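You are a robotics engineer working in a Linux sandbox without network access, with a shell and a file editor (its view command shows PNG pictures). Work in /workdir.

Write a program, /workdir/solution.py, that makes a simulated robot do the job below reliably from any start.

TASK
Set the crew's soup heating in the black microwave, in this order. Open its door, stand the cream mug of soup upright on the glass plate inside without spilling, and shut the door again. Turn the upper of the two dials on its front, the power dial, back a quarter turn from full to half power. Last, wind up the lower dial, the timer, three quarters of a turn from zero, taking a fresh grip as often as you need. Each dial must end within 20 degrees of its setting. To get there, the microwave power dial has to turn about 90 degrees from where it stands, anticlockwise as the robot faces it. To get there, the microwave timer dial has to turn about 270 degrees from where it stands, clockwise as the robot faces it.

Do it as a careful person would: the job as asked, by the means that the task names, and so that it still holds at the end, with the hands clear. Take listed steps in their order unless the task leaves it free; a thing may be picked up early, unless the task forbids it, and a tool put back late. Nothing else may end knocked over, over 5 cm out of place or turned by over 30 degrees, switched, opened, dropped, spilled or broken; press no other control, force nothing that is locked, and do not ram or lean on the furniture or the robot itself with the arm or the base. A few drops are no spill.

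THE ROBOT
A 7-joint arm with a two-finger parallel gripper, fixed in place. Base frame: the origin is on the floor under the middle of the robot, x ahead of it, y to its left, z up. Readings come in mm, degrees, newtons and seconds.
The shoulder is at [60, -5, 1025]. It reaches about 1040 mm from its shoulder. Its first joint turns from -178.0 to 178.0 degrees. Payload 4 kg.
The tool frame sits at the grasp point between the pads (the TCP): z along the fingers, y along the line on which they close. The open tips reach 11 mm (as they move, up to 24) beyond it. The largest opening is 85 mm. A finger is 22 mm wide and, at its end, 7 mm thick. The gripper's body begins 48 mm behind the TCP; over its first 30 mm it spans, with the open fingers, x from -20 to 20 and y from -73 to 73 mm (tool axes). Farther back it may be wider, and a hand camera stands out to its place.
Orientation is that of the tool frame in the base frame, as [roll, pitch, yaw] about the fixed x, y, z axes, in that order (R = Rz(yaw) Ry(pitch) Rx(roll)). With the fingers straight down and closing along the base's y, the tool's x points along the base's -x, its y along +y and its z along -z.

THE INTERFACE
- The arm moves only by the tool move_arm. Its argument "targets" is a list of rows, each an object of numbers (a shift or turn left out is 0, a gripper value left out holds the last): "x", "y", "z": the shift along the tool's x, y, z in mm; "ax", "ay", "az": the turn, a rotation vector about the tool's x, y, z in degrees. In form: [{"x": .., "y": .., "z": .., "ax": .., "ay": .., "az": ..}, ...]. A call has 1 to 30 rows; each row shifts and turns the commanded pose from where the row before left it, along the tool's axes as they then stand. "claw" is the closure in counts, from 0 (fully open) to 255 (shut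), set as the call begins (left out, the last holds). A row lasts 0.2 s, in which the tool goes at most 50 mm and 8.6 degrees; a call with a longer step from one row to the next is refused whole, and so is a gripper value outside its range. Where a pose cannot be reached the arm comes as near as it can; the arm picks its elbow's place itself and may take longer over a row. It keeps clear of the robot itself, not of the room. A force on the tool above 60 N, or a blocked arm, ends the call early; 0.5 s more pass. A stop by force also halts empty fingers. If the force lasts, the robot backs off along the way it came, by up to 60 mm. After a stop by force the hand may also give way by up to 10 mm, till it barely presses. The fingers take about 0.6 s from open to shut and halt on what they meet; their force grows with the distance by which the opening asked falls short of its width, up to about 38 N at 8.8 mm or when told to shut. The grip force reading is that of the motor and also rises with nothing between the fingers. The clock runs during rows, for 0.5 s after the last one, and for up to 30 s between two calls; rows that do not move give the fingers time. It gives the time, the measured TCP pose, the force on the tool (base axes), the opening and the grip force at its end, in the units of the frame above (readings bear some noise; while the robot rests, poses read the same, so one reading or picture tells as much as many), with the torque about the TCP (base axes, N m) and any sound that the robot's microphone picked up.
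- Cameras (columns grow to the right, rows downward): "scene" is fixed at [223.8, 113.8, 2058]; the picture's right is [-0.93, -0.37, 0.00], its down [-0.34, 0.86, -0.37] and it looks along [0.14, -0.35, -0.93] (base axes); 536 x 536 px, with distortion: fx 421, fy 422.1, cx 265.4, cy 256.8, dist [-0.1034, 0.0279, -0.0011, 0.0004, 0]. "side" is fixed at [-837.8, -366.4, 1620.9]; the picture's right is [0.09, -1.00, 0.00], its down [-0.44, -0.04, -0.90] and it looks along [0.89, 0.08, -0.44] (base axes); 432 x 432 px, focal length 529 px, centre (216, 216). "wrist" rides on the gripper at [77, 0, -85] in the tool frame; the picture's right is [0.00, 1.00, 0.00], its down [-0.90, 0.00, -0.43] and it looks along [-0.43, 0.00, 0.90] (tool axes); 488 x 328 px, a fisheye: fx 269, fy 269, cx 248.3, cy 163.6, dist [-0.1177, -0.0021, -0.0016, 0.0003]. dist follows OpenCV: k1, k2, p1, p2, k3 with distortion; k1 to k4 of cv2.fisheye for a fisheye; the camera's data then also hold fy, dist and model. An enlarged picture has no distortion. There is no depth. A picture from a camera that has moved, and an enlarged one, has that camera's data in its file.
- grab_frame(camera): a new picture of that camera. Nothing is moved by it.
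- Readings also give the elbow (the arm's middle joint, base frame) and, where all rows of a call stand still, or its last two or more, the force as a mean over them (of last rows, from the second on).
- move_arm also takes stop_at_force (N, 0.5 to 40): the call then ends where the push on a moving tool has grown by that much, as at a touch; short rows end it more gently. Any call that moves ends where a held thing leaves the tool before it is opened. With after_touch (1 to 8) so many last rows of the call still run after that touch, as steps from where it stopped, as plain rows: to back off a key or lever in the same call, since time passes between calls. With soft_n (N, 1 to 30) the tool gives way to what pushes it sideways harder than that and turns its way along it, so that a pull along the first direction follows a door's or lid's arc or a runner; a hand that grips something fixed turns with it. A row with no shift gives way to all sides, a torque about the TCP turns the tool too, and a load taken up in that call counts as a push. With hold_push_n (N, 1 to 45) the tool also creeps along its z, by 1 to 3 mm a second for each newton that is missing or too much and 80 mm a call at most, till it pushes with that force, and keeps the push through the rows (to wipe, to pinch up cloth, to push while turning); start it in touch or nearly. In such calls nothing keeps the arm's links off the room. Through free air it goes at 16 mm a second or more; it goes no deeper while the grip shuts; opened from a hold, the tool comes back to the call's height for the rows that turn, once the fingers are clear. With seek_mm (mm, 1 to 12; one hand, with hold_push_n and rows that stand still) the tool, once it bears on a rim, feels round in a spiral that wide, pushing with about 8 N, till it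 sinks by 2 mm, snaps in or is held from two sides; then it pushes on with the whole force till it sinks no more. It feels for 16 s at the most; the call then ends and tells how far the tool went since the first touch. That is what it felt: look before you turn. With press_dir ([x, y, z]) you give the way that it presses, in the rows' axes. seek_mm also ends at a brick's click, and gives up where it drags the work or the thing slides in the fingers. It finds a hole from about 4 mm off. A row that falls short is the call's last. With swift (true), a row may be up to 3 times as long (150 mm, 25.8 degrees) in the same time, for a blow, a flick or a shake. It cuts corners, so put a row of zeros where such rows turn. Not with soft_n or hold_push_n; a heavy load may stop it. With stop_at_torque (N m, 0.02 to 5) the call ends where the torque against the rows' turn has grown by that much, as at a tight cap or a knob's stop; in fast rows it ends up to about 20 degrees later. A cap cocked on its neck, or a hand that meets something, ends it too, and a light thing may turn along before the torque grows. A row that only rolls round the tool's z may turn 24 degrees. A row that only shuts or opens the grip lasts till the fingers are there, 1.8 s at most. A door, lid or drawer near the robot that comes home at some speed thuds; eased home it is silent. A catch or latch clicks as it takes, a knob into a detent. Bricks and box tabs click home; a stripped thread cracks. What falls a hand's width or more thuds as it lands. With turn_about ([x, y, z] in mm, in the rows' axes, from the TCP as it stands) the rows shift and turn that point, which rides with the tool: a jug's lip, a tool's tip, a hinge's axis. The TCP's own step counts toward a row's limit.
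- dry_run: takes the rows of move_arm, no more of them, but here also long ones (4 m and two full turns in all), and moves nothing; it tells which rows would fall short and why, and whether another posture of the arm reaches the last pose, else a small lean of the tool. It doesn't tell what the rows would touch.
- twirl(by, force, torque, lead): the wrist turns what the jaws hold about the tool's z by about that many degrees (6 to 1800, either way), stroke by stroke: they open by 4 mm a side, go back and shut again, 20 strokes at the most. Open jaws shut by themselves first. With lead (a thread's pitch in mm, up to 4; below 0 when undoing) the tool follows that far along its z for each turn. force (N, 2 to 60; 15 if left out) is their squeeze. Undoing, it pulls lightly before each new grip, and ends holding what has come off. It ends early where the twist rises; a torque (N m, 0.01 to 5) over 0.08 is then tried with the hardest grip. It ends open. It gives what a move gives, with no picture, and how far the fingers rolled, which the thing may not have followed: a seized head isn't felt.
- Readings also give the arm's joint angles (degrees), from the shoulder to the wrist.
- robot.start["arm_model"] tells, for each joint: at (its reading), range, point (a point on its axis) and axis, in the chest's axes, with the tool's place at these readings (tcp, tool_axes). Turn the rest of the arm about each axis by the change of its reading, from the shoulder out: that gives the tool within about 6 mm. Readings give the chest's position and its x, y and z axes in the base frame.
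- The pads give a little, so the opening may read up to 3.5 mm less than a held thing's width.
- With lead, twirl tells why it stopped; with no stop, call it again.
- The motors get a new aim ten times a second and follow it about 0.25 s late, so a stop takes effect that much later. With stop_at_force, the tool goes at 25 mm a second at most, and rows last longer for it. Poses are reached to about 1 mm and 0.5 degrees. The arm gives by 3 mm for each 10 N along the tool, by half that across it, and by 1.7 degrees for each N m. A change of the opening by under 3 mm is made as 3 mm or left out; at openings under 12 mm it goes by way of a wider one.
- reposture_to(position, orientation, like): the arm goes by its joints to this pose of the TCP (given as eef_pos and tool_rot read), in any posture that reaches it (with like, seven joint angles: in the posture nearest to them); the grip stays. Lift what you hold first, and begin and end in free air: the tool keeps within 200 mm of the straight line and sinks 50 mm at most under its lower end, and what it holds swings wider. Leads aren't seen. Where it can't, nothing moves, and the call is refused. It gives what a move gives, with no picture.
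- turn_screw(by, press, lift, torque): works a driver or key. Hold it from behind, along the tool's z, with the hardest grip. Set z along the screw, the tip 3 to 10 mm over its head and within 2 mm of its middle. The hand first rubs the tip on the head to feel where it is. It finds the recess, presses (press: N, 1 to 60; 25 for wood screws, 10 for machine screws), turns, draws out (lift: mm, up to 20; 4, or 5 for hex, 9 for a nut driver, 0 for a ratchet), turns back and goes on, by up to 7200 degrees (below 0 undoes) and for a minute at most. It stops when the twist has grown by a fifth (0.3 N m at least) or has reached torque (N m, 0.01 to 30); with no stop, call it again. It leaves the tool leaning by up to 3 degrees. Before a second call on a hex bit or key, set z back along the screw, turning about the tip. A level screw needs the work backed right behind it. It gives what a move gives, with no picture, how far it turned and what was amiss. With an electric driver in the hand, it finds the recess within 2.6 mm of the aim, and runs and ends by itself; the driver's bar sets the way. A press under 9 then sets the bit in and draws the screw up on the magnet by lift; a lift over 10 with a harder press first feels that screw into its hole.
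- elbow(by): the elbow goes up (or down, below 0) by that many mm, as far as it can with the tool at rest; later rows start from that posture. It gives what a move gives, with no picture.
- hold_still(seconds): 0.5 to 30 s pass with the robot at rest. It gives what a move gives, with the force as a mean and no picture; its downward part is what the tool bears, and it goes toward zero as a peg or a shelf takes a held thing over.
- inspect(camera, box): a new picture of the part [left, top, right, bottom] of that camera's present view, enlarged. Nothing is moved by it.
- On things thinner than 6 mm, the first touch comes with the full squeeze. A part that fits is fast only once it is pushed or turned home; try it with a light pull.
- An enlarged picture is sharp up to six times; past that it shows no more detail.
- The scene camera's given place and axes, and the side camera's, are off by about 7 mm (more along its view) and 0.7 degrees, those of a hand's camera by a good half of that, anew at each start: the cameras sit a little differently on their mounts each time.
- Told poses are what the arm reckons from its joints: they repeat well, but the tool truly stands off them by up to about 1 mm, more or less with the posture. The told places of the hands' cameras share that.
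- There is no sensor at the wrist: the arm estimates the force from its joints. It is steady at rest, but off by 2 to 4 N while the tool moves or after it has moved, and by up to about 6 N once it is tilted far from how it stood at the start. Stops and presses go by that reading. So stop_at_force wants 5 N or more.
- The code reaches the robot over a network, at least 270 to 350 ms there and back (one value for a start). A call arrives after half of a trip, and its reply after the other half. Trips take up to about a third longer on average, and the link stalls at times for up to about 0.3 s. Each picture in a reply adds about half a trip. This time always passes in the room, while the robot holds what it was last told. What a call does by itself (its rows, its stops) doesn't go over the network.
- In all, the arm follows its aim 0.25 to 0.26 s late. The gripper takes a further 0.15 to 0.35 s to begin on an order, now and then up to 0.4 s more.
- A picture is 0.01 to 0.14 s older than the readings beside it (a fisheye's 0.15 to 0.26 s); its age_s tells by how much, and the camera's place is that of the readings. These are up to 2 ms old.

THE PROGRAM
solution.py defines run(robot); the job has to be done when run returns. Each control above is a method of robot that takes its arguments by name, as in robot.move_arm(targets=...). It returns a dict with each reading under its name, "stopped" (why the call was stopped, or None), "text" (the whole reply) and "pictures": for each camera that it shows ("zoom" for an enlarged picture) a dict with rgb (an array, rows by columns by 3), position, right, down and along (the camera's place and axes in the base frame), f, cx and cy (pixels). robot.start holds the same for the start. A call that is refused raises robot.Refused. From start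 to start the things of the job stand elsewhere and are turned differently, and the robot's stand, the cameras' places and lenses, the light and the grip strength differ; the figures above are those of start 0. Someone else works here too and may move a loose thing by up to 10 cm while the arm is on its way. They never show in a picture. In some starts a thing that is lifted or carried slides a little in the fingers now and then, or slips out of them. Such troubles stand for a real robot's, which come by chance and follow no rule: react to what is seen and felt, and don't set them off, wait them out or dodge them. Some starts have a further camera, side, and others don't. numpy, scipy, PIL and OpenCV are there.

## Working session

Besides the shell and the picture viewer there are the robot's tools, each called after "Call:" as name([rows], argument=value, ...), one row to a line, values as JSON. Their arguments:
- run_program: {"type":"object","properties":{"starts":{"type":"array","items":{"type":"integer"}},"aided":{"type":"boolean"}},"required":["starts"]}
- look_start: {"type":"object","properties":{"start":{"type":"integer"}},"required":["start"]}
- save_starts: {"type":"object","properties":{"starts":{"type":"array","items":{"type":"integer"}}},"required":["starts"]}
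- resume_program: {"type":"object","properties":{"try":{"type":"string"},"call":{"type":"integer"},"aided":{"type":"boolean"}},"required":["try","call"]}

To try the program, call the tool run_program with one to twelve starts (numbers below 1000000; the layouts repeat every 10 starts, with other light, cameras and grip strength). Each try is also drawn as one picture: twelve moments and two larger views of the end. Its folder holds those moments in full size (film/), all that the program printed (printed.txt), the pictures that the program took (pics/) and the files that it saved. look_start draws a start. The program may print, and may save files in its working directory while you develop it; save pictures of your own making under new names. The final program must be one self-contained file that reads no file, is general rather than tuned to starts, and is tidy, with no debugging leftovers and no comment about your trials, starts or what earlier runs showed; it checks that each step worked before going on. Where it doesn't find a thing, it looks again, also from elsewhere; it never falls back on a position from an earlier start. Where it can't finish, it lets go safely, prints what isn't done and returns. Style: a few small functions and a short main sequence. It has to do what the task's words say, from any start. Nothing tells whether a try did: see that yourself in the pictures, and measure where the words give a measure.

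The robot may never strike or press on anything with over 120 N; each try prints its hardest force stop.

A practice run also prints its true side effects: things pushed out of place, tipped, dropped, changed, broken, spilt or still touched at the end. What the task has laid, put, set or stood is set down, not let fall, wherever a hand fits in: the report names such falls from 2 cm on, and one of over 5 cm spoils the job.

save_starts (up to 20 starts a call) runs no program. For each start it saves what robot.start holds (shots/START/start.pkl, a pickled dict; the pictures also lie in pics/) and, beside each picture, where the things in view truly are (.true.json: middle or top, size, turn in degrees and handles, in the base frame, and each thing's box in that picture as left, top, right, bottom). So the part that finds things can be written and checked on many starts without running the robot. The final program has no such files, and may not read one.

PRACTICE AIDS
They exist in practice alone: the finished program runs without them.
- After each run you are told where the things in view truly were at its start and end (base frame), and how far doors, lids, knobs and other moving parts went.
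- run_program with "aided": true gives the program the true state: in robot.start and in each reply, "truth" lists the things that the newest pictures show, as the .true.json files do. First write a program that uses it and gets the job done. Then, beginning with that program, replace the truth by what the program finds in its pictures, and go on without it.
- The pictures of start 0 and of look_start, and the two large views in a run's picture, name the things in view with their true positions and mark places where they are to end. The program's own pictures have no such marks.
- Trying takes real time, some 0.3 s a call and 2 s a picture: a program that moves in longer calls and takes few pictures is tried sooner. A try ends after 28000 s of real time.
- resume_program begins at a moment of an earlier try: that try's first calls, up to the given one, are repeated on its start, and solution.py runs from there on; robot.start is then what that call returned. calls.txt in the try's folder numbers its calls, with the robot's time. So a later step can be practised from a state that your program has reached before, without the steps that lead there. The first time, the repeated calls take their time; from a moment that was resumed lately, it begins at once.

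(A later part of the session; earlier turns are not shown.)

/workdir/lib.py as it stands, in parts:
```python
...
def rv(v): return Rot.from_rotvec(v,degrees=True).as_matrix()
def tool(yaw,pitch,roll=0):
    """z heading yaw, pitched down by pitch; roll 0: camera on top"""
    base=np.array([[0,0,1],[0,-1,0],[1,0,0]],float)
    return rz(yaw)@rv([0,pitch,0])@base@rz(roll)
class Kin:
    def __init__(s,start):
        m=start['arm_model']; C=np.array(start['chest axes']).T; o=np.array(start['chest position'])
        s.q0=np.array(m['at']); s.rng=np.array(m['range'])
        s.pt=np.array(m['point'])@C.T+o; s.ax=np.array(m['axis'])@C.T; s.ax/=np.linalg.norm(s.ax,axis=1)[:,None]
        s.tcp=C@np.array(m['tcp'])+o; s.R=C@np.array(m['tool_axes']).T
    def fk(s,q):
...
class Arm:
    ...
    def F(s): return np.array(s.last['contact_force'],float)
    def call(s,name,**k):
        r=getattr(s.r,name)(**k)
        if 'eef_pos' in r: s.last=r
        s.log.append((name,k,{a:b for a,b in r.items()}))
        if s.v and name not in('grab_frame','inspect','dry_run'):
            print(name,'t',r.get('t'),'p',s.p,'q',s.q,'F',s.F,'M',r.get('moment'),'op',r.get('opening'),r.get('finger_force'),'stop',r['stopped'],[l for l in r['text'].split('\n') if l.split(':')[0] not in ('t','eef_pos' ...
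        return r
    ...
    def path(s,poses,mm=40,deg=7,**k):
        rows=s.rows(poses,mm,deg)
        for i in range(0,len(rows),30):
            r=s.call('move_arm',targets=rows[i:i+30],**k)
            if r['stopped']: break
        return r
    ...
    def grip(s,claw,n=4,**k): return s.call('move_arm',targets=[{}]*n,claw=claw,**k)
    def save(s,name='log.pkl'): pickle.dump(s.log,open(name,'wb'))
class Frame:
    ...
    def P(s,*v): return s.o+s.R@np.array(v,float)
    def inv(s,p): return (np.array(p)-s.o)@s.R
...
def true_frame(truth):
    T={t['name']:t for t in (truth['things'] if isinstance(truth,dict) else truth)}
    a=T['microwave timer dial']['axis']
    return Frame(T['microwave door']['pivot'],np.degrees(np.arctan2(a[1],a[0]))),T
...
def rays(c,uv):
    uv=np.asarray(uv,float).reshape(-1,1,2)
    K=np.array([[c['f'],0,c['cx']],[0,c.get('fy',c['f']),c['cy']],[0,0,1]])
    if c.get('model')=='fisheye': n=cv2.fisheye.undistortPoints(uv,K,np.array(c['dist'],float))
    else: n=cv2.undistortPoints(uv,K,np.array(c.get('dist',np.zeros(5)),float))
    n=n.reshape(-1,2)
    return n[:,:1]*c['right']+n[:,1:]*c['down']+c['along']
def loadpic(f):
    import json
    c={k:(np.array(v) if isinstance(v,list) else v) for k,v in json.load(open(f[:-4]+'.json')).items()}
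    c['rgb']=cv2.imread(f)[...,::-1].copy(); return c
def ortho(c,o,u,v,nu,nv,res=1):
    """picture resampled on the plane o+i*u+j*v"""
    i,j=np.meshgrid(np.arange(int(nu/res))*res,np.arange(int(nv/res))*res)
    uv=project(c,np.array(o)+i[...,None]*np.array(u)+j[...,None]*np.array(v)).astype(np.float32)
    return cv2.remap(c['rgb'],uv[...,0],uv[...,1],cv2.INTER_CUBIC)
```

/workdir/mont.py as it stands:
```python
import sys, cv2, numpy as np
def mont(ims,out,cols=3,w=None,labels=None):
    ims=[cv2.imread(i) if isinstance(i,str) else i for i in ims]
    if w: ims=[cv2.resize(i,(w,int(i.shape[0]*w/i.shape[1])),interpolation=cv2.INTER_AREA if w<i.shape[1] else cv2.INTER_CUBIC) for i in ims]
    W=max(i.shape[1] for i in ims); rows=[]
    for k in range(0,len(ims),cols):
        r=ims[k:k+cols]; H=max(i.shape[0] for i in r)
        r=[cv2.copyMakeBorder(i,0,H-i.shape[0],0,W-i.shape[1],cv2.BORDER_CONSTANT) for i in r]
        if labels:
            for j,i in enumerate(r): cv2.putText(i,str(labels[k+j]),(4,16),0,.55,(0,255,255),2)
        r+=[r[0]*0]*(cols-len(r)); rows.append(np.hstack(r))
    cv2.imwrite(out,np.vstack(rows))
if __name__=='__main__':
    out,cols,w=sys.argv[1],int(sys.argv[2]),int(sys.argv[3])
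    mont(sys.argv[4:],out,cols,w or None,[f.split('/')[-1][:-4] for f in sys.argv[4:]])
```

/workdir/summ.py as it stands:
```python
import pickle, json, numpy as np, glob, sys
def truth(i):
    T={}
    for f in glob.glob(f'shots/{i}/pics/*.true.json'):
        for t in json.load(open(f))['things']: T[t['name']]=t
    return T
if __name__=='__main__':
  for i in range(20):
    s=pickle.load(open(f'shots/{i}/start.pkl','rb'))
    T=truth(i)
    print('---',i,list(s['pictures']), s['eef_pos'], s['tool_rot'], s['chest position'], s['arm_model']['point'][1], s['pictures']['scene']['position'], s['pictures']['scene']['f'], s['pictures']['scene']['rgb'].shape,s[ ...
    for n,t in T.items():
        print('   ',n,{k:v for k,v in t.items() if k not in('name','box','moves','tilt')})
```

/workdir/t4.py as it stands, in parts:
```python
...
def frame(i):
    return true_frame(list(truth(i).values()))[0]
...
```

View /workdir/v/a.png

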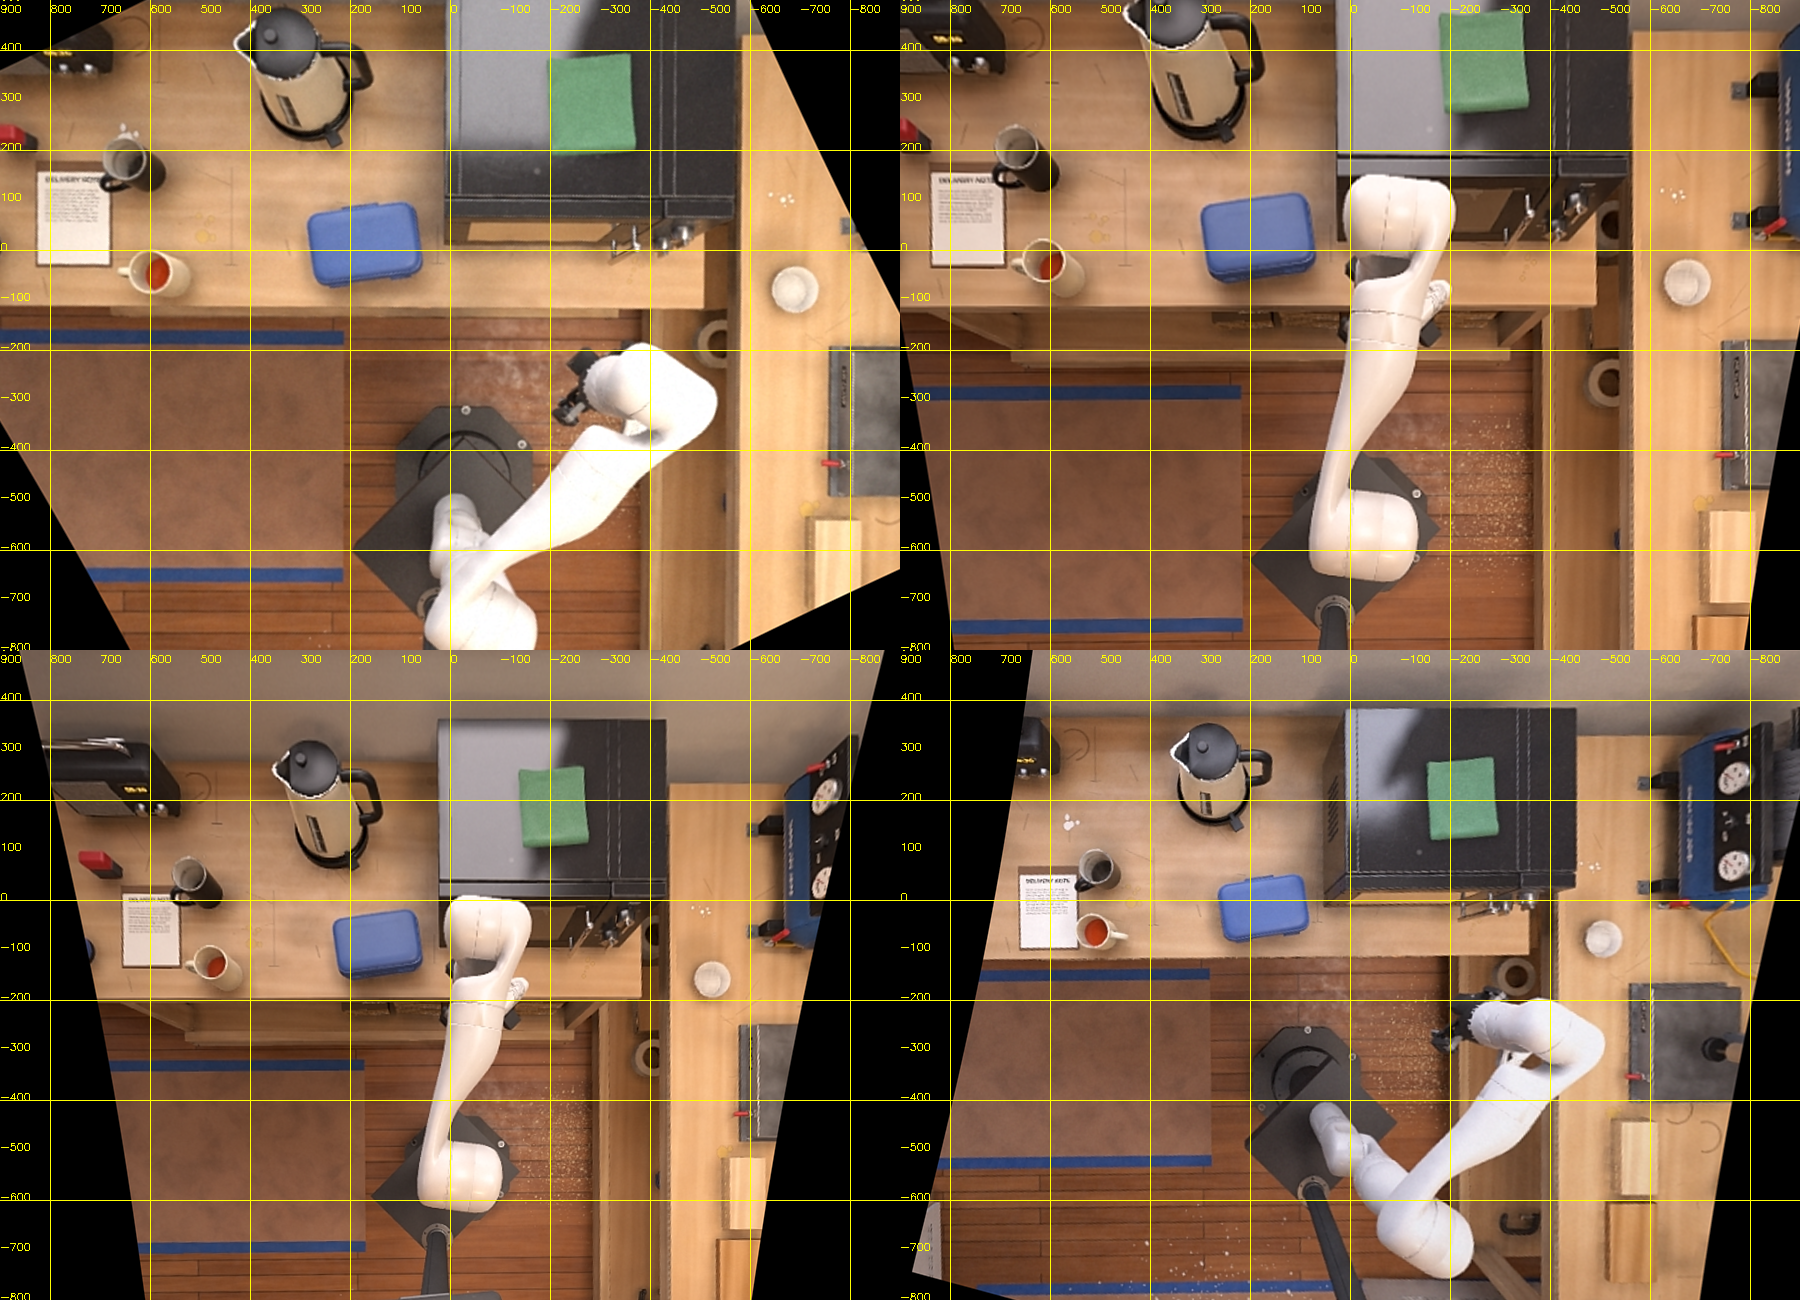

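```bash
cd /workdir; cat > t5.py <<'E'
from lib import *
def cam(i,n): return pickle.load(open(f'shots/{i}/start.pkl','rb'))['pictures'][n]
k=536/500
L=[(cam(0,'scene'),[(349,476),(410,515)]),(cam(7,'side'),np.array([(45,460),(5,100)])*432/500),(cam(9,'scene'),np.array([(403,410),(498,388)])*k),(cam(3,'scene'),np.array([(95,398),(0,402)])*k),(cam(19,'scene'),np.array([(378,226),(470,170)])*k),(cam(2,'scene'),np.array([(422,322),(498,322)])*k)]
N=[];D=[]
for c,uv in L:
    r=rays(c,uv); n=np.cross(*r); n/=np.linalg.norm(n); N.append(n); D.append(n@c['position'])
N=np.array(N);D=np.array(D)
for z in (740,1100,1500): 
    x=np.linalg.lstsq(N[:,:2],D-N[:,2]*z,rcond=None)[0]; print(z,x,N[:,:2]@x-(D-N[:,2]*z))
def tri(O):
    A=np.zeros((3,3));b=np.zeros(3)
    for c,uv in O:
        r=rays(c,uv)[0]; r/=np.linalg.norm(r); P=np.eye(3)-np.outer(r,r); A+=P;b+=P@c['position']
    return np.linalg.solve(A,b)
print('led',tri([(cam(0,'scene'),(494,480)),(cam(11,'scene'),np.array((265,493))*k),(cam(19,'scene'),np.array((498,112))*k)]))
from mont import mont
mont([cam(0,'scene')['rgb'][300:,280:,::-1].copy(),cam(7,'side')['rgb'][:256,:256,::-1].copy(),cam(19,'scene')['rgb'][:256,280:,::-1].copy()],'v/a.png',3,w=400)
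E
python3 t5.py
```

```text
740 [-59.8 163.1] [-1.6 -2.9  8.9  6.4 -5.3 -6.5]
1100 [-51.5 161.9] [-2.4 -3.7  8.5  6.4 -3.9 -7.3]
1500 [-42.3 160.5] [-3.3 -4.6  8.1  6.4 -2.4 -8.2]
led [  -9.6   81.6 1589.4]
```

View /workdir/v/a.png

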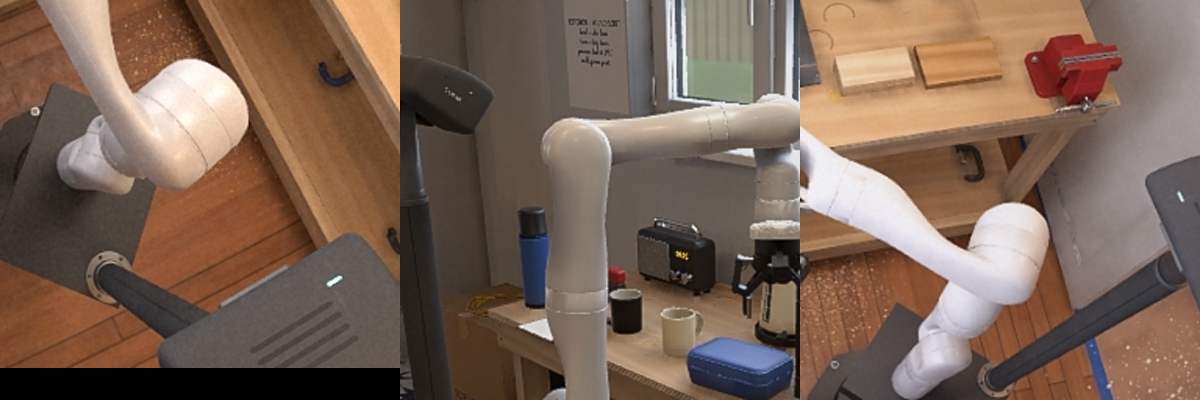

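```bash
cd /workdir
cat > plan.py <<'E'
from lib import *
class Chain:
    def __init__(s,start):
        m=start['arm_model']; C=np.array(start['chest axes']).T; o=np.array(start['chest position'])
        s.q0=np.array(m['at']); s.lo,s.hi=np.array(m['range']).T
        s.pt=np.array(m['point'])@C.T+o; s.ax=np.array(m['axis'])@C.T; s.ax/=np.linalg.norm(s.ax,axis=1)[:,None]
        s.tcp=C@np.array(m['tcp'])+o; s.R=C@np.array(m['tool_axes']).T
        s.K=np.cross(np.eye(3),s.ax[:,None]); s.KK=s.K@s.K
    def fk(s,q):
        a=np.radians(q-s.q0)[...,None,None]
        T=np.eye(3)+np.sin(a)*s.K+(1-np.cos(a))*s.KK
        R=np.broadcast_to(np.eye(3),q.shape[:-1]+(3,3)); p=np.broadcast_to(s.pt[0],q.shape[:-1]+(3,)); P=[];A=[]
        for i,link in enumerate(np.diff(np.vstack([s.pt,s.tcp]),axis=0)):
            P.append(p);A.append(R@s.ax[i]); R=R@T[...,i,:,:]; p=p+R@link
        return p,R@s.R,np.stack(P,-2),np.stack(A,-2)
    def solve(s,q,p,R,n):
        for _ in range(n):
            pp,RR,P,A=s.fk(q)
            e=np.hstack([(p-pp)/300,Rot.from_matrix(R@RR.swapaxes(1,2)).as_rotvec()])
            Jt=np.concatenate([np.cross(A,pp[:,None]-P)/300,A],2)
            d=np.degrees(Jt@np.linalg.solve(Jt.swapaxes(1,2)@Jt+1e-4*np.eye(6),e[...,None]))[...,0]
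            q=np.clip(q+d/np.maximum(1,np.abs(d).max(1,keepdims=True)/25),s.lo,s.hi)
        return q,np.abs(e).max(1)
    def postures(s,p,R,n=300):
        q,e=s.solve(np.random.default_rng(0).uniform(s.lo,s.hi,(n,7)),p,R,30)
        return q[e<1e-3]
    def track(s,q,poses):
        Q=[];E=[]
        for p,R in poses:
            q,e=s.solve(q,p,R,3); Q.append(q);E.append(e)
        return np.array(Q),np.array(E)
    def balls(s,q):
        p,R,P,A=s.fk(q)
        sh,el,wr=P[...,1,:],P[...,3,:],P[...,5,:]
        C=[sh+(el-sh)*t for t in(.25,.5,.75,1)]+[el+(wr-el)*t for t in(.25,.5,.75,1)]+[p-R[...,2]*d for d in (255,205,160)]
        return np.stack(C,-2),np.array([58,55,58,70,58,52,52,60,48,46,46.])
def dense(poses,mm=30,deg=6):
    out=[poses[0]]
    for (p0,R0),(p1,R1) in zip(poses,poses[1:]):
        w=Rot.from_matrix(R0.T@R1).as_rotvec(degrees=True)
        n=max(1,int(np.ceil(max(np.linalg.norm(p1-p0)/mm,np.linalg.norm(w)/deg))))
        out+=[(p0+(p1-p0)*t,R0@rv(w*t)) for t in np.arange(1,n+1)/n]
    return out
def boxdist(F,lo,hi,C):
    l=F.inv(C); lo=np.array(lo,float);hi=np.array(hi,float)
    d=np.abs(l-(lo+hi)/2)-(hi-lo)/2
    return np.linalg.norm(np.maximum(d,0),axis=-1)+np.minimum(d.max(-1),0)
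B=Frame([0,0],0)
def room(M,door):
    b=[(M,(-118,-500,0),(500,1200,860)),(M,(0,-455,0),(360,0,1145)),(M,(-2000,-1500,0),(500,-570,900)),(M,(-2000,-1500,0),(500,-740,1400)),(M,(330,-2000,0),(900,2000,2000)),(M,(170,170,0),(400,380,1110)),
       (B,(-80,137,0),(-30,187,1600)),(B,(-150,30,1500),(60,260,1700)),(B,(-120,-130,0),(170,210,745))]
    if door is not None: b.append((Frame(M.o,M.yaw-door),(-45,-345,870),(30,0,1130)))
    return b
def clearance(K,Q,boxes):
    C,r=K.balls(Q)
    c=np.min([(boxdist(*b,C)-r).min(-1) for b in boxes],0)
    p,R,P,A=K.fk(Q)
    hand=np.concatenate([C[...,8:,:],(p-R[...,2]*80)[...,None,:],p[...,None,:]],-2)
    col=np.concatenate([C[...,:3,:],np.broadcast_to(K.pt[0]+np.array([[0,0,z] for z in(-100,-20,60,130)]),Q.shape[:-1]+(4,3))],-2)
    return np.minimum(c,np.linalg.norm(hand[...,:,None,:]-col[...,None,:,:],axis=-1).min((-1,-2))-110)
def rate(K,q,poses,boxes):
    Q,E=K.track(q,poses)
    lim=np.minimum(Q-K.lo,K.hi-Q).min((0,2))
    cl=clearance(K,Q,boxes).min(0)
    jump=np.abs(np.diff(Q,axis=0)).max((0,2)) if len(Q)>1 else lim*0
    score=np.minimum.reduce([lim*3,cl,(30-jump)*3])-1000*(E.max(0)>3e-3)
    return score,Q,lim,cl,jump
E
cat > t6.py <<'E'
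from plan import *
from t4 import frame
import time
for i in [0,2,5,8]:
    st=pickle.load(open(f'shots/{i}/start.pkl','rb')); K=Chain(st); M=frame(i)
    for pitch in (60,70,80):
      for roll in (180,):
        def H(ang,back=0):
            D=Frame(M.o,M.yaw-ang); R=D.T(0,pitch,roll)
            return D.P(-38,-317,1060)-R[:,2]*back,R
        poses=dense([H(0,80)]+[H(a) for a in range(0,96,5)]+[H(95,110)])
        t=time.time()
        q=K.postures(*poses[0]); s,Q,lim,cl,j=rate(K,q,poses,room(M,None)); k=s.argmax()
        print(i,pitch,roll,len(q),(s>20).sum(),'score %.0f lim %.0f cl %.0f jump %.0f'%(s[k],lim[k],cl[k],j[k]),Q[0,k].round(),Q[-1,k].round(),'%.2f'%(time.time()-t))
E
python3 t6.py
```

```text
0 60 180 159 0 score -3 lim 10 cl -3 jump 9 [ 59. -67.  52.  79.  78. 100. 165.] [ 50.  19.  67.  82.   9. 107.  60.] 0.28
0 70 180 132 0 score 18 lim 6 cl 40 jump 19 [-107.   64. -124.   61.  -97. -111.   -9.] [ -58.   14.  -71.   82. -156. -111. -150.] 0.20
0 80 180 107 0 score 5 lim 2 cl 18 jump 9 [  79.  -57.   71.   45. -103. -115.    1.] [  55.   -6.   60.   88. -167. -102. -133.] 0.16
2 60 180 167 18 score 44 lim 15 cl 51 jump 11 [ -76.   63. -109.   27. -107. -100.   37.] [-129.   17. -150.  106. -145. -102. -115.] 0.23Traceback (most recent call last):
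  File "/workdir/t6.py", line 13, in <module>
    q=K.postures(*poses[0]); s,Q,lim,cl,j=rate(K,q,poses,room(M,None)); k=s.argmax()
                                                                          ~~~~~~~~^^
ValueError: attempt to get argmax of an empty sequence
```

```bash
cd /workdir; cat > t6.py <<'E'
from plan import *
from t4 import frame
import time
for i in [0,2,5,8]:
    st=pickle.load(open(f'shots/{i}/start.pkl','rb')); K=Chain(st); M=frame(i)
    for roll in (180,0):
      print('start',i,'roll',roll)
      for pitch in (45,55,65,75):
        out=[]
        for psi in (0,-15,-30):
          def H(ang,back=0):
            D=Frame(M.o,M.yaw-ang); R=D.T(psi,pitch,roll)
            return D.P(-38,-317,1050)-R[:,2]*back,R
          poses=dense([H(0,60)]+[H(a) for a in range(0,91,5)]+[H(90,60)])
          q=K.postures(*poses[0],400)
          if len(q)==0: out.append('--'); continue
          s,Q,lim,cl,j=rate(K,q,poses,room(M,None)); k=s.argmax()
          out.append('%3d: %4.0f (lim %2.0f cl %3.0f j %2.0f n %3d)'%(psi,s[k],lim[k],cl[k],j[k],(s>25).sum()))
        print(pitch,*out)
E
python3 t6.py
```

```text
start 0 roll 180
45   0:    4 (lim  1 cl  76 j 18 n   0) -15:    1 (lim  2 cl   1 j 13 n   0) -30:   -6 (lim  8 cl  -6 j  9 n   0)
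55   0:   13 (lim  4 cl  89 j 16 n   0) -15:   15 (lim  5 cl  39 j 20 n   0) -30:    6 (lim  2 cl  53 j 14 n   0)
65   0:   18 (lim  6 cl  52 j 18 n   0) -15:   34 (lim 11 cl  69 j 14 n   4) -30:   31 (lim 10 cl  56 j 14 n   2)
75   0:   23 (lim 10 cl  23 j  8 n   0) -15:   27 (lim  9 cl  27 j  9 n   4) -30:   35 (lim 12 cl  49 j 15 n   3)
start 0 roll 0
45   0:    5 (lim  2 cl  54 j 24 n   0) -15:   -4 (lim 12 cl  -4 j  9 n   0) -30:   21 (lim  7 cl  26 j 20 n   0)
55   0:   11 (lim  4 cl  89 j 15 n   0) -15:   15 (lim  5 cl  40 j 24 n   0) -30:   24 (lim  8 cl  27 j 17 n   0)
65   0:   27 (lim  9 cl  59 j 19 n   1) -15:   35 (lim 14 cl  41 j 18 n   7) -30:   30 (lim 10 cl  63 j 12 n   4)
75   0:   26 (lim  9 cl  46 j 18 n   2) -15:   25 (lim  8 cl  37 j  9 n   0) -30:   36 (lim 12 cl  49 j 13 n   4)
start 2 roll 180
45   0:   23 (lim  8 cl  77 j 10 n   0) -15:   38 (lim 13 cl  62 j  9 n   9) -30:   50 (lim 17 cl  91 j  8 n  19)
55   0:   47 (lim 16 cl  89 j 10 n  29) -15:   60 (lim 20 cl  61 j  8 n  23) -30:   68 (lim 23 cl  77 j  7 n  21)
65   0:   53 (lim 18 cl  56 j 12 n  32) -15:   63 (lim 23 cl  69 j  9 n  24) -30:   63 (lim 21 cl  63 j  8 n  18)
75 -- -- -30:   31 (lim 10 cl  49 j 12 n  17)
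start 2 roll 0
45   0:   24 (lim  8 cl  78 j 10 n   0) -15:   31 (lim 10 cl 102 j  9 n  15) -30:   50 (lim 17 cl  91 j  7 n  25)
55   0:   46 (lim 15 cl  89 j 10 n  32) -15:   53 (lim 18 cl  86 j  8 n  26) -30:   67 (lim 22 cl  77 j  7 n  29)
65   0:   53 (lim 18 cl  54 j 12 n  38) -15:   63 (lim 23 cl  69 j  9 n  27) -30:   63 (lim 22 cl  63 j  8 n  26)
75 -- -- -30:   31 (lim 10 cl  49 j 12 n  23)
start 5 roll 180
45   0:   18 (lim  6 cl  36 j 10 n   0) -15:   26 (lim  9 cl  95 j  9 n   4) -30:   43 (lim 14 cl  91 j  8 n  15)
55   0:   41 (lim 14 cl  70 j  9 n  18) -15:   53 (lim 18 cl  60 j  8 n  17) -30:   58 (lim 19 cl  77 j  8 n  18)
65   0:   57 (lim 19 cl  71 j  9 n  24) -15:   60 (lim 21 cl  69 j 10 n  23) -30:   57 (lim 19 cl  63 j  8 n  26)
75   0:   35 (lim 12 cl  39 j 11 n  21) -15:   51 (lim 17 cl  52 j 10 n  25) -30:   49 (lim 17 cl  49 j  8 n  23)
start 5 roll 0
45   0:   18 (lim  6 cl  40 j 10 n   0) -15:   25 (lim  8 cl  94 j  9 n   5) -30:   43 (lim 14 cl  91 j  7 n  19)
55   0:   36 (lim 12 cl  37 j  8 n  21) -15:   47 (lim 16 cl  86 j  7 n  15) -30:   61 (lim 20 cl  77 j  8 n  25)
65   0:   56 (lim 19 cl  60 j  9 n  35) -15:   64 (lim 21 cl  69 j  8 n  22) -30:   61 (lim 24 cl  63 j 10 n  36)
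75   0:   35 (lim 12 cl  39 j 11 n  19) -15:   52 (lim 18 cl  52 j 12 n  22) -30:   49 (lim 17 cl  49 j  8 n  26)
start 8 roll 180
45   0:   25 (lim  8 cl  89 j 15 n   1) -15:   41 (lim 14 cl 102 j  9 n  11) -30:   61 (lim 20 cl  91 j  8 n  13)
55   0:   55 (lim 18 cl  72 j  9 n  15) -15:   62 (lim 21 cl  86 j  8 n  14) -30:   58 (lim 19 cl  77 j  7 n  15)
65   0:   57 (lim 21 cl  58 j 11 n  20) -15:   64 (lim 23 cl  66 j  9 n  19) -30:   59 (lim 20 cl  61 j  8 n  16)
75 -- -- -30:   47 (lim 16 cl  49 j 11 n  17)
start 8 roll 0
45   0:   25 (lim  8 cl 106 j 10 n   1) -15:   41 (lim 14 cl 102 j  8 n   9) -30:   60 (lim 20 cl  91 j  8 n  24)
55   0:   48 (lim 16 cl  89 j  9 n  24) -15:   62 (lim 21 cl  86 j  8 n  16) -30:   64 (lim 21 cl  77 j  7 n  24)
65   0:   57 (lim 19 cl  71 j 11 n  25) -15:   64 (lim 22 cl  69 j  9 n  21) -30:   63 (lim 26 cl  63 j  9 n  25)
75 -- -- -30:   49 (lim 16 cl  49 j 11 n  23)
```

```bash
cd /workdir; cat >> plan.py <<'E'
def handballs(K,Q):
    p,R,_,_=K.fk(Q)
    L=np.array([[0,0,-115],[0,45,-60],[0,-45,-60],[0,40,-5],[0,-40,-5],[75,0,-90],[50,30,-165],[50,-30,-165]],float)
    return p[...,None,:]+L@R.swapaxes(-1,-2),np.array([42,30,30,20,20,25,32,32.])
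def free(K,Q,boxes):
    C,r=handballs(K,Q)
    return np.minimum(clearance(K,Q,boxes),np.min([(boxdist(*b,C)-r).min(-1) for b in boxes],0))
def route(K,q0,goals,boxes):
    """joint-space way from q0 to one of goals"""
    t=np.linspace(0,1,25)[:,None,None]
    rng=np.random.default_rng(1)
    g=goals[rng.integers(len(goals),size=400)]; g[:min(len(goals),400)]=goals[:400]
    via=(q0+g)/2; n=min(len(goals),400)
    via[n:]=np.clip(via[n:]+rng.normal(0,1,via[n:].shape)*rng.uniform(10,60,(400-n,1)),K.lo+5,K.hi-5)
    Q=np.concatenate([q0+(via-q0)*t,via+(g-via)*t])
    c=free(K,Q,boxes); want=np.minimum(60,np.minimum(c[0]+15*np.arange(50)[:,None],c[-1]+15*np.arange(50)[::-1,None]))
    p=K.fk(Q)[0]
    cost=np.linalg.norm(via-q0,axis=1)+np.linalg.norm(g-via,axis=1)+.2*np.linalg.norm(np.diff(p,axis=0),axis=2).sum(0)+20*np.maximum(want-c,0).max(0)
    k=cost.argmin(); print('route',n,k,'short',np.maximum(want-c,0).max(0)[k].round(),'cost',cost[k].round(),via[k].round(),g[k].round())
    return Q[:,k]
def transit(a,K,poses,boxes,boxes2=None):
    poses=dense(poses); q=K.postures(*poses[0],500); s,Q,*_=rate(K,q,poses,boxes2 or boxes)
    print('best score',s.max())
    W=route(K,a.q,q[s>=min(40,s.max()-8)],boxes)
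    i=0
    while i<len(W)-1:
        j=24 if i<24 else 49
        while j>i+1 and np.abs(W[j]-W[i]).max()>60: j-=1
        p,R,_,_=K.fk(W[j])
        if j==49: p,R=poses[0]
        a.call('reposture_to',position=p.tolist(),orientation=Rot.from_matrix(R).as_euler('xyz',degrees=True).tolist(),like=W[j].tolist())
        print('   want',W[j]); i=j
E
cat > solution.py <<'E'
import sys; sys.path.insert(0,'/workdir')
from plan import *
def shot(a,boxes=([84,0,404,320],)):
    a.call('grab_frame',camera='wrist')
    for b in boxes: a.call('inspect',camera='wrist',box=list(b))
def run(robot):
    a=Arm(robot); K=Chain(robot.start)
    M,T=true_frame(robot.start['truth'])
    def ok(r):
        if r['stopped'] or 'out of reach' in r['text']: raise RuntimeError(r['text'])
    try:
        def H(ang,back=0):
            D=Frame(M.o,M.yaw-ang); R=D.T(-20,65,180)
            return D.P(-38,-317,1050)-R[:,2]*back,R
        transit(a,K,[H(0,70)]+[H(x) for x in range(0,91,5)]+[H(90,70)],room(M,0),room(M,None))
        a.grip(150)
        ok(a.go(*H(0,0),mm=15,stop_at_force=15)); shot(a)
        a.call('move_arm',targets=[{}],claw=255)
        ok(a.path([H(x) for x in np.arange(0.5,4.1,.5)])) 
        for k in range(4,80,29):
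            ok(a.path([H(x) for x in np.linspace(k,k+29,9)[1:]]))
            print([t['now'] for t in a.call('grab_frame',camera='scene')['truth'] if t['name']=='microwave door'])
        shot(a)
        a.grip(150); ok(a.go(*H(91,110)))
        print([t['now'] for t in a.call('grab_frame',camera='scene')['truth'] if t['name']=='microwave door']);a.call('grab_frame',camera='side')
        V=[(M.P(-130,-260,1180),M.T(10,50,180)),(M.P(-60,-260,1060),M.T(20,30,180)),(M.P(-60,-180,1000),M.T(20,25,180))]
        transit(a,K,V,room(M,91)); a.grip(0)
        for v in V: ok(a.go(*v)); shot(a)
        a.call('grab_frame',camera='scene');a.call('inspect',camera='side',box=[200,100,432,332])
    finally: a.save()
E
cat > pr.sh <<'E'
#!/bin/bash
sed -e 's/"joints allow a turn about the tool.s z of: [^"]*"//' $1/printed.txt | cut -c1-${2:-230}
E
chmod +x pr.sh
```

```text
(no output)
```

Call:
run_program(starts=[0], aided=true)

```text
start 0: the program ran to its end; ended at 77 s after 41 calls; force stops 0; side effects: none; picture: runs/004_start0/film.png
truly, at the start (base frame, mm): microwave door middle [363.0, -511.0, 1001.0], turned to 0.0 degrees (shut 0.0, open 100.0); crew mug middle [794.0, 20.0, 907.0], turned 37.0 degrees; microwave power dial middle [182.0, -653.0, 1054.0], turned to 180.0 degrees (shut 0.0, open 180.0); microwave timer dial middle [182.0, -653.0, 957.0], turned to 0.0 degrees (shut 0.0, open 300.0); lunch box lid middle [582.0, -270.0, 927.0], turned to -0.0 degrees (shut 0.0, open 105.0); lunch box middle [580.0, -269.0, 881.0], turned 53.0 degrees
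truly, at the end (base frame, mm): microwave door middle [345.0, -266.0, 1001.0], turned to 90.8 degrees (shut 0.0, open 100.0); crew mug middle [794.0, 20.0, 907.0], turned 37.0 degrees; microwave plate top [474.0, -634.0, 912.0], turned -135.0 degrees; microwave power dial middle [182.0, -653.0, 1054.0], turned to 180.0 degrees (shut 0.0, open 180.0); microwave timer dial middle [182.0, -653.0, 957.0], turned to 0.0 degrees (shut 0.0, open 300.0); microwave turntable middle [474.0, -634.0, 908.0], turned to 0.0 degrees (shut 0.0, open 90.0); crew towel middle [438.0, -665.0, 1133.0], its own corners [[452.0, -765.0, 1131.0], [456.0, -761.0, 1133.0], [453.0, -758.0, 1134.0], [448.0, -759.0, 1136.0]], 27% lying open; lunch box lid middle [582.0, -270.0, 927.0], turned to -0.0 degrees (shut 0.0, open 105.0); lunch box middle [580.0, -269.0, 881.0], turned 53.0 degrees
truly, parts that move: microwave door turns from 0 (shut) to 100 (open) degrees: 0 at the start, 0 to 90.8 on the way, 90.8 at the end; microwave power dial turns from 0 (shut) to 180 (open) degrees: 180 at the start, 180 to 180 on the way, 180 at the end; microwave timer dial turns from 0 (shut) to 300 (open) degrees: 0 at the start, 0 to 0 on the way, 0 at the end; lunch box lid turns from 0 (shut) to 105 (open) degrees: -0 at the start, -0 to -0 on the way, -0 at the end; microwave turntable turns from 0 (shut) to 90 (open) degrees: 0 at the start, 0 to 0 on the way, 0 at the end
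] op 34.8 0.0 stop None ['mean force: [-0.5, 0.19, -0.42]', "joints allow a turn about the tool's z of: [200.0, -200.0]"]
move_arm t 47.9 p [ 324.7 -104.  1157.6] q [-55.1  20.8 -70.3  79.4  25.7 116.7  12.2] F [-0.6  0.2  0.5] M [-0.07, -0.05, -0.07] op 34.8 0.1 stop None ["joints allow a turn about the tool's z of: [200.0, -160.0]"]
[90.8]
best score 68.90371736700601
route 76 126 short 1.0 cost 614.0 [ -76.   17. -103.  116.  -68.   -7.  -22.] [-121.   70. -143.   88. -103. -102.  -17.]
reposture_to t 53.9 p [ 445.7  201.8 1155.2] q [-64.4  18.2 -84.5  95.9 -18.4  60.2  -2.9] F [ 1.3 -2.3  1.6] M [0.02, 0.32, 0.03] op 34.8 0.0 stop None []
   want [-64.7  18.9 -85.5  96.  -17.4  59.8  -3.6]
reposture_to t 57.8 p [ 564.8  221.  1230. ] q [ -74.2   17.2 -100.7  112.6  -57.5    2.8  -22.1] F [ 2.2 -4.8  0.6] M [0.2, 0.46, 0.72] op 34.8 0.0 stop None []
   want [ -74.3   17.1 -100.7  112.7  -60.4    2.9  -19.5]
reposture_to t 59.6 p [ 575.2  185.8 1214.7] q [ -75.8   17.  -103.3  115.8  -66.2   -7.6  -24.1] F [-0.1 -4.8  0.8] M [0.21, 0.23, 0.62] op 34.8 0.1 stop None []
   want [ -76.    16.7 -103.5  115.7  -68.2   -7.5  -22.4]
reposture_to t 63.5 p [ 480.6 -354.5 1297.7] q [-105.7   49.  -127.5   98.2  -91.3  -64.8  -18.4] F [-1.2 -1.   3.7] M [0.38, 0.45, 0.19] op 34.8 0.0 stop None []
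   want [-104.4   50.  -128.4   98.4  -89.9  -66.7  -18.7]
reposture_to t 65.9 p [ 198.7 -470.9 1180. ] q [-130.5   63.  -131.9   87.6 -113.9  -88.8  -11.2] F [ 1.4 -2.  -0.7] M [0.3, 0.13, 0.13] op 34.8 0.0 stop None []
   want [-121.4   69.9 -143.3   88.  -102.9 -102.3  -16.6]
move_arm t 68.4 p [ 199.1 -470.8 1180.2] q [-130.4   62.9 -131.9   87.6 -113.9  -88.8  -11.2] F [ 1.3 -1.8 -0.6] M [0.28, 0.13, 0.12] op 85.1 0.0 stop None ['mean force: [1.43, -1.84, -0.64]', "joints allow a turn about the tool's z of: [210.0, -190.0]"]
move_arm t 69.4 p [ 199.1 -470.8 1180.2] q [-130.4   62.9 -131.9   87.6 -113.9  -88.8  -11.2] F [ 1.3 -2.  -0.7] M [0.29, 0.11, 0.14] op 85.1 0.0 stop None ["joints allow a turn about the tool's z of: [210.0, -190.0]"]
move_arm t 72.2 p [ 249.4 -520.9 1060.5] q [-130.4   90.6 -127.2  104.4  -97.9  -66.1   -1.8] F [-0.4 -1.3  1.1] M [0.28, 0.12, 0.34] op 85.1 0.0 stop None ["joints allow a turn about the tool's z of: [230.0, -170.0]"]
move_arm t 74.8 p [ 305.3 -463.3  999.2] q [-129.1   99.3 -120.8  122.3  -79.6  -58.4  -18.3] F [ 0.9 -2.1  1.4] M [0.01, 0.2, 0.44] op 85.1 0.1 stop None ["joints allow a turn about the tool's z of: [160.0, -190.0]"]
```

```bash
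cd /workdir; ./pr.sh runs/004_start0 | head -24; cd runs/004_start0/pics; ls *.png | tr '\n' ' '; python3 - <<'E'
import sys; sys.path.insert(0,'/workdir')
from mont import *; import glob
z=sorted(glob.glob('*zoom.png')); s=sorted(glob.glob('*scene.png'))
mont([cv2.imread(f)[::-1,::-1].copy() for f in z[2:5]]+[z[1],z[5],s[-1]],'/workdir/v/a.png',3,w=488)
E
```

```text
best score 28.958837620207547
route 3 174 short 38.0 cost 1348.0 [-104.   31.  -94.    7.   28.  112.  -36.] [-113.   61. -117.   77.   81.  101.  143.]
reposture_to t 4.9 p [ 427.1 -252.4 1304.4] q [-47.2  15.1 -23.9  43.   10.4 107.9 -96.8] F [ 0.5 -0.6  0. ] M [0.13, 0.02, -0.08] op 85.1 0.1 stop None []
   want [-49.5  15.4 -28.2  43.   12.1 108.  -97.6]
reposture_to t 8.5 p [ 293.8 -419.7 1447.3] q [-94.9  28.4 -77.7  12.   20.2 111.5 -45.2] F [-0.2 -2.8  0.7] M [0.42, 0.12, 0.4] op 85.1 0.0 stop None []
   want [-95.4  28.9 -83.6  12.5  25.3 111.4 -45.7]
reposture_to t 10.3 p [ 230.6 -446.1 1472.4] q [-104.8   30.6  -81.6    7.8   15.2  111.4  -35.5] F [ 0.  -3.2  1.7] M [0.42, 0.24, 0.31] op 85.1 0.1 stop None []
   want [-103.8   31.3  -93.6    7.    27.7  112.   -36.3]
reposture_to t 14.3 p [ 231.3 -506.1 1314.6] q [-106.6   40.3  -97.2   29.7   41.8  107.7   24.7] F [ 1.1 -1.7  0.5] M [0.29, 0.17, 0.18] op 85.1 0.1 stop None []
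   want [-106.7   41.3 -101.4   30.2   45.6  108.2   23.5]
reposture_to t 18.4 p [ 217.1 -534.  1190.2] q [-110.5   49.4 -104.7   53.2   59.1  102.1   85. ] F [ 0.1 -1.  -0.8] M [0.22, 0.01, 0.13] op 85.1 0.0 stop None []
   want [-109.7   51.3 -109.2   53.3   63.5  104.4   83.3]
reposture_to t 22.4 p [ 211.6 -549.5 1113.3] q [-114.    58.7 -113.1   76.4   77.8   97.   143.8] F [-0.3 -2.   1.2] M [0.4, 0.01, 0.1] op 85.1 0.0 stop None []
   want [-112.7   61.2 -117.    76.5   81.3  100.6  143.2]
move_arm t 24.8 p [ 211.6 -549.5 1113.3] q [-114.    58.7 -113.1   76.4   77.7   97.1  143.8] F [-0.4 -1.9  1.3] M [0.4, -0.01, 0.1] op 34.8 0.1 stop None ['mean force: [-0.28, -2.13, 1.26]', ]
move_arm t 28.5 p [ 224.5 -576.3 1049.5] q [-112.4   65.  -109.5   79.9   83.1   92.5  142.3] F [1.7 0.6 0.9] M [0.03, 0.28, 0.01] op 34.8 0.1 stop None []
move_arm t 31.2 p [ 224.3 -576.3 1049.8] q [-112.3   64.8 -109.3   80.    83.3   92.6  142.5] F [0.8 0.9 0.3] M [-0.18, 0.48, 0.14] op 12.0 37.4 stop None ['mean force: [1.19, 0.78, 0.56]', ]
move_arm t 33.7 p [ 210.8 -557.8 1049.8] q [-114.9   63.4 -109.5   84.8   82.3   92.6  135.7] F [1.2 0.2 1. ] M [-0.04, 0.65, 0.14] op 12.0 37.8 stop None []
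move_arm t 36.3 p [ 157.4 -407.7 1049.7] q [-124.7   50.6 -114.1  109.    70.4   96.4   89.7] F [0.7 0.5 0.3] M [-0.2, 0.71, 0.4] op 12.0 38.0 stop None []
[33.0]
move_arm t 39.3 p [ 182.9 -250.7 1049.5] q [-118.9   28.2 -111.1  115.2   45.5   93.    50.2] F [ 2.9 -1.6 -8.9] M [0.17, 0.77, 0.15] op 12.0 37.3 stop None []
[61.8]
move_arm t 42.2 p [ 281.9 -125.2 1049.7] q [-68.   20.  -72.4 101.8  25.4  96.5  13.9] F [ -0.8   0.8 -18.6] M [0.46, 0.5, 0.17] op 12.0 37.8 stop None []
[90.8]
000_scene.png 000_side.png 000_wrist.png 013_wrist.png 014_zoom.png 019_scene.png 021_scene.png 023_scene.png 024_wrist.png 025_zoom.png 029_scene.png 030_side.png 041_wrist.png 042_zoom.png 045_wrist.png 046_zoom.png 048_wrist.png 049_zoom.png 050_scene.png 051_zoom.png 
```

View /workdir/v/a.png

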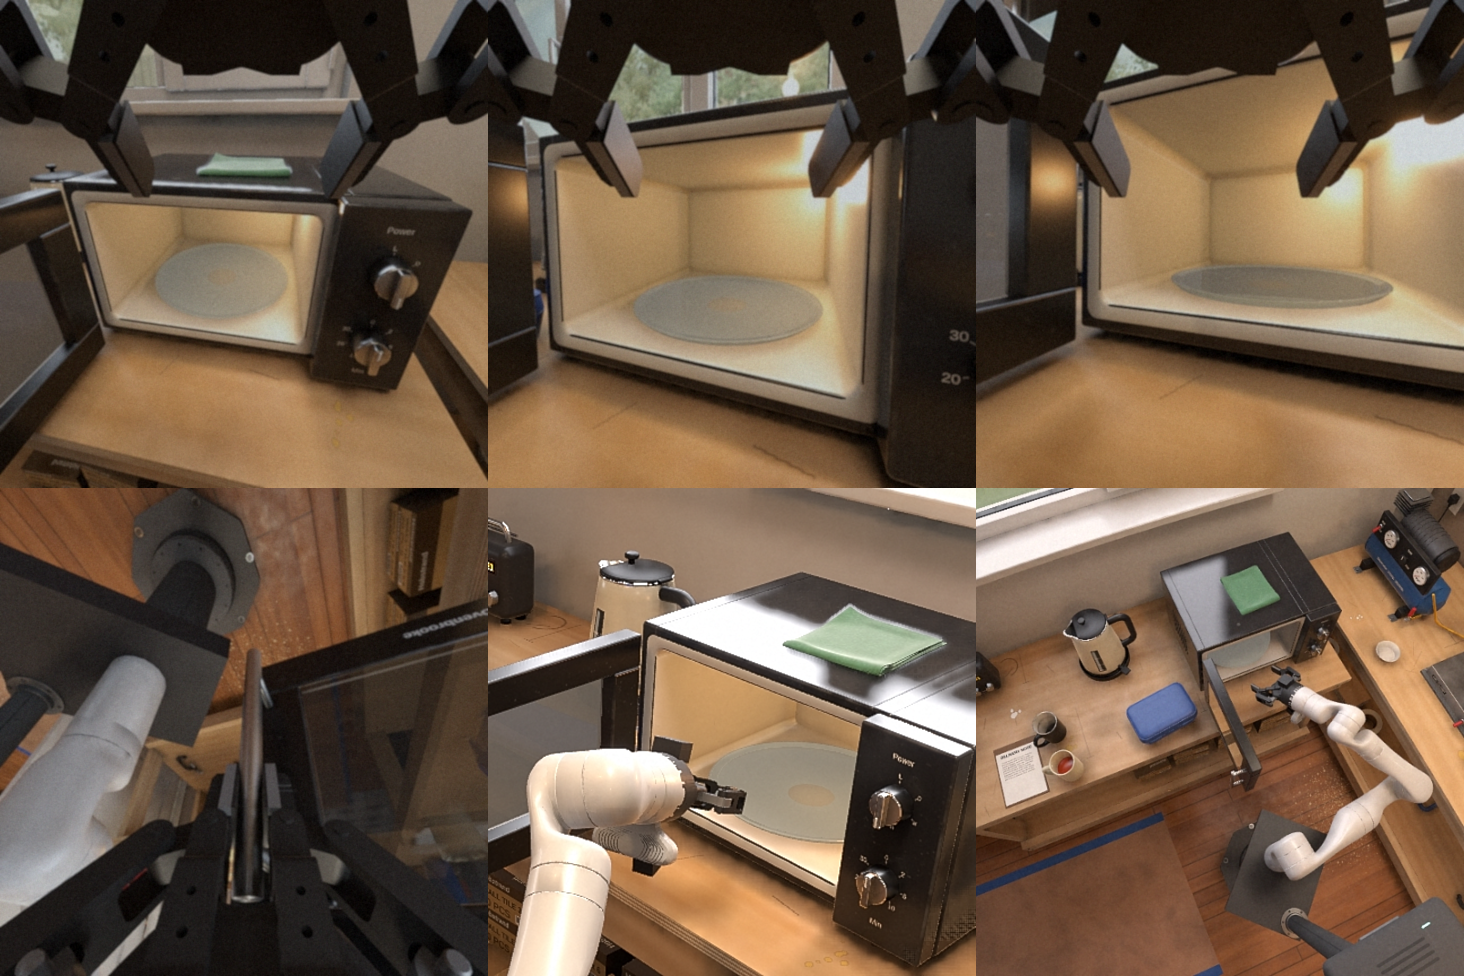

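```bash
cd /workdir; cat >> lib.py <<'E'
def adj(c,x):
    A=np.array([c['right'],c['down'],c['along']]).T; B=A@rv(x[3:6]); d=dict(c)
    d.update(position=c['position']+A@x[:3],right=B[:,0],down=B[:,1],along=B[:,2]); return d
def tri(O):
    A=np.zeros((3,3));b=np.zeros(3)
    for c,uv in O:
        r=rays(c,uv)[0]; r/=np.linalg.norm(r); P=np.eye(3)-np.outer(r,r); A+=P;b+=P@c['position']
    return np.linalg.solve(A,b)
def grid(im,a0,b0,res,step=50):
    H,W=im.shape[:2]
    for y in range(-1000,1200,step):
        u=int((a0-y)/res); cv2.line(im,(u,0),(u,H),(0,255,0),1); cv2.putText(im,str(y),(u+2,12),0,.35,(0,0,255))
    for x in range(-1000,1300,step):
        v=int((b0-x)/res); cv2.line(im,(0,v),(W,v),(0,255,0),1); cv2.putText(im,str(x),(0,v-2),0,.35,(0,0,255))
    return im
E
cat > t7.py <<'E'
from lib import *
from mont import mont
M=Frame([475,-379],-45); x=np.load('mount0.npy')
C={n:adj(loadpic(f'runs/004_start0/pics/{n}_zoom.png'),x) for n in ['042','046','049']}
f=lambda *o: M.inv(tri([(C[n],487-np.array(uv,float)) for n,uv in o]))
print('TL',f(('042',(84,201)),('046',(67,156))))
print('BL',f(('042',(108,318)),('046',(75,337)),('049',(124,305))))
print('BR',f(('042',(308,347)),('046',(374,400))))
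ims=[]
for n in ['042','046']:
    ims.append(grid(ortho(C[n],M.P(30,20,1150),-M.R[:,1],[0,0,-1],400,300,.6)[...,::-1].copy(),20,1150,.6))
for n in ['042','046']:
    ims.append(grid(ortho(C[n],M.P(330,20,914),-M.R[:,1],-M.R[:,0],400,330,.6)[...,::-1].copy(),20,330,.6))
mont(ims,'v/a.png',2)
E
python3 t7.py
```

```text
TL [  30.8  -29.4 1103.1]
BL [ 38.  -16.1 892.2]
BR [  20.7 -337.   909.1]
```

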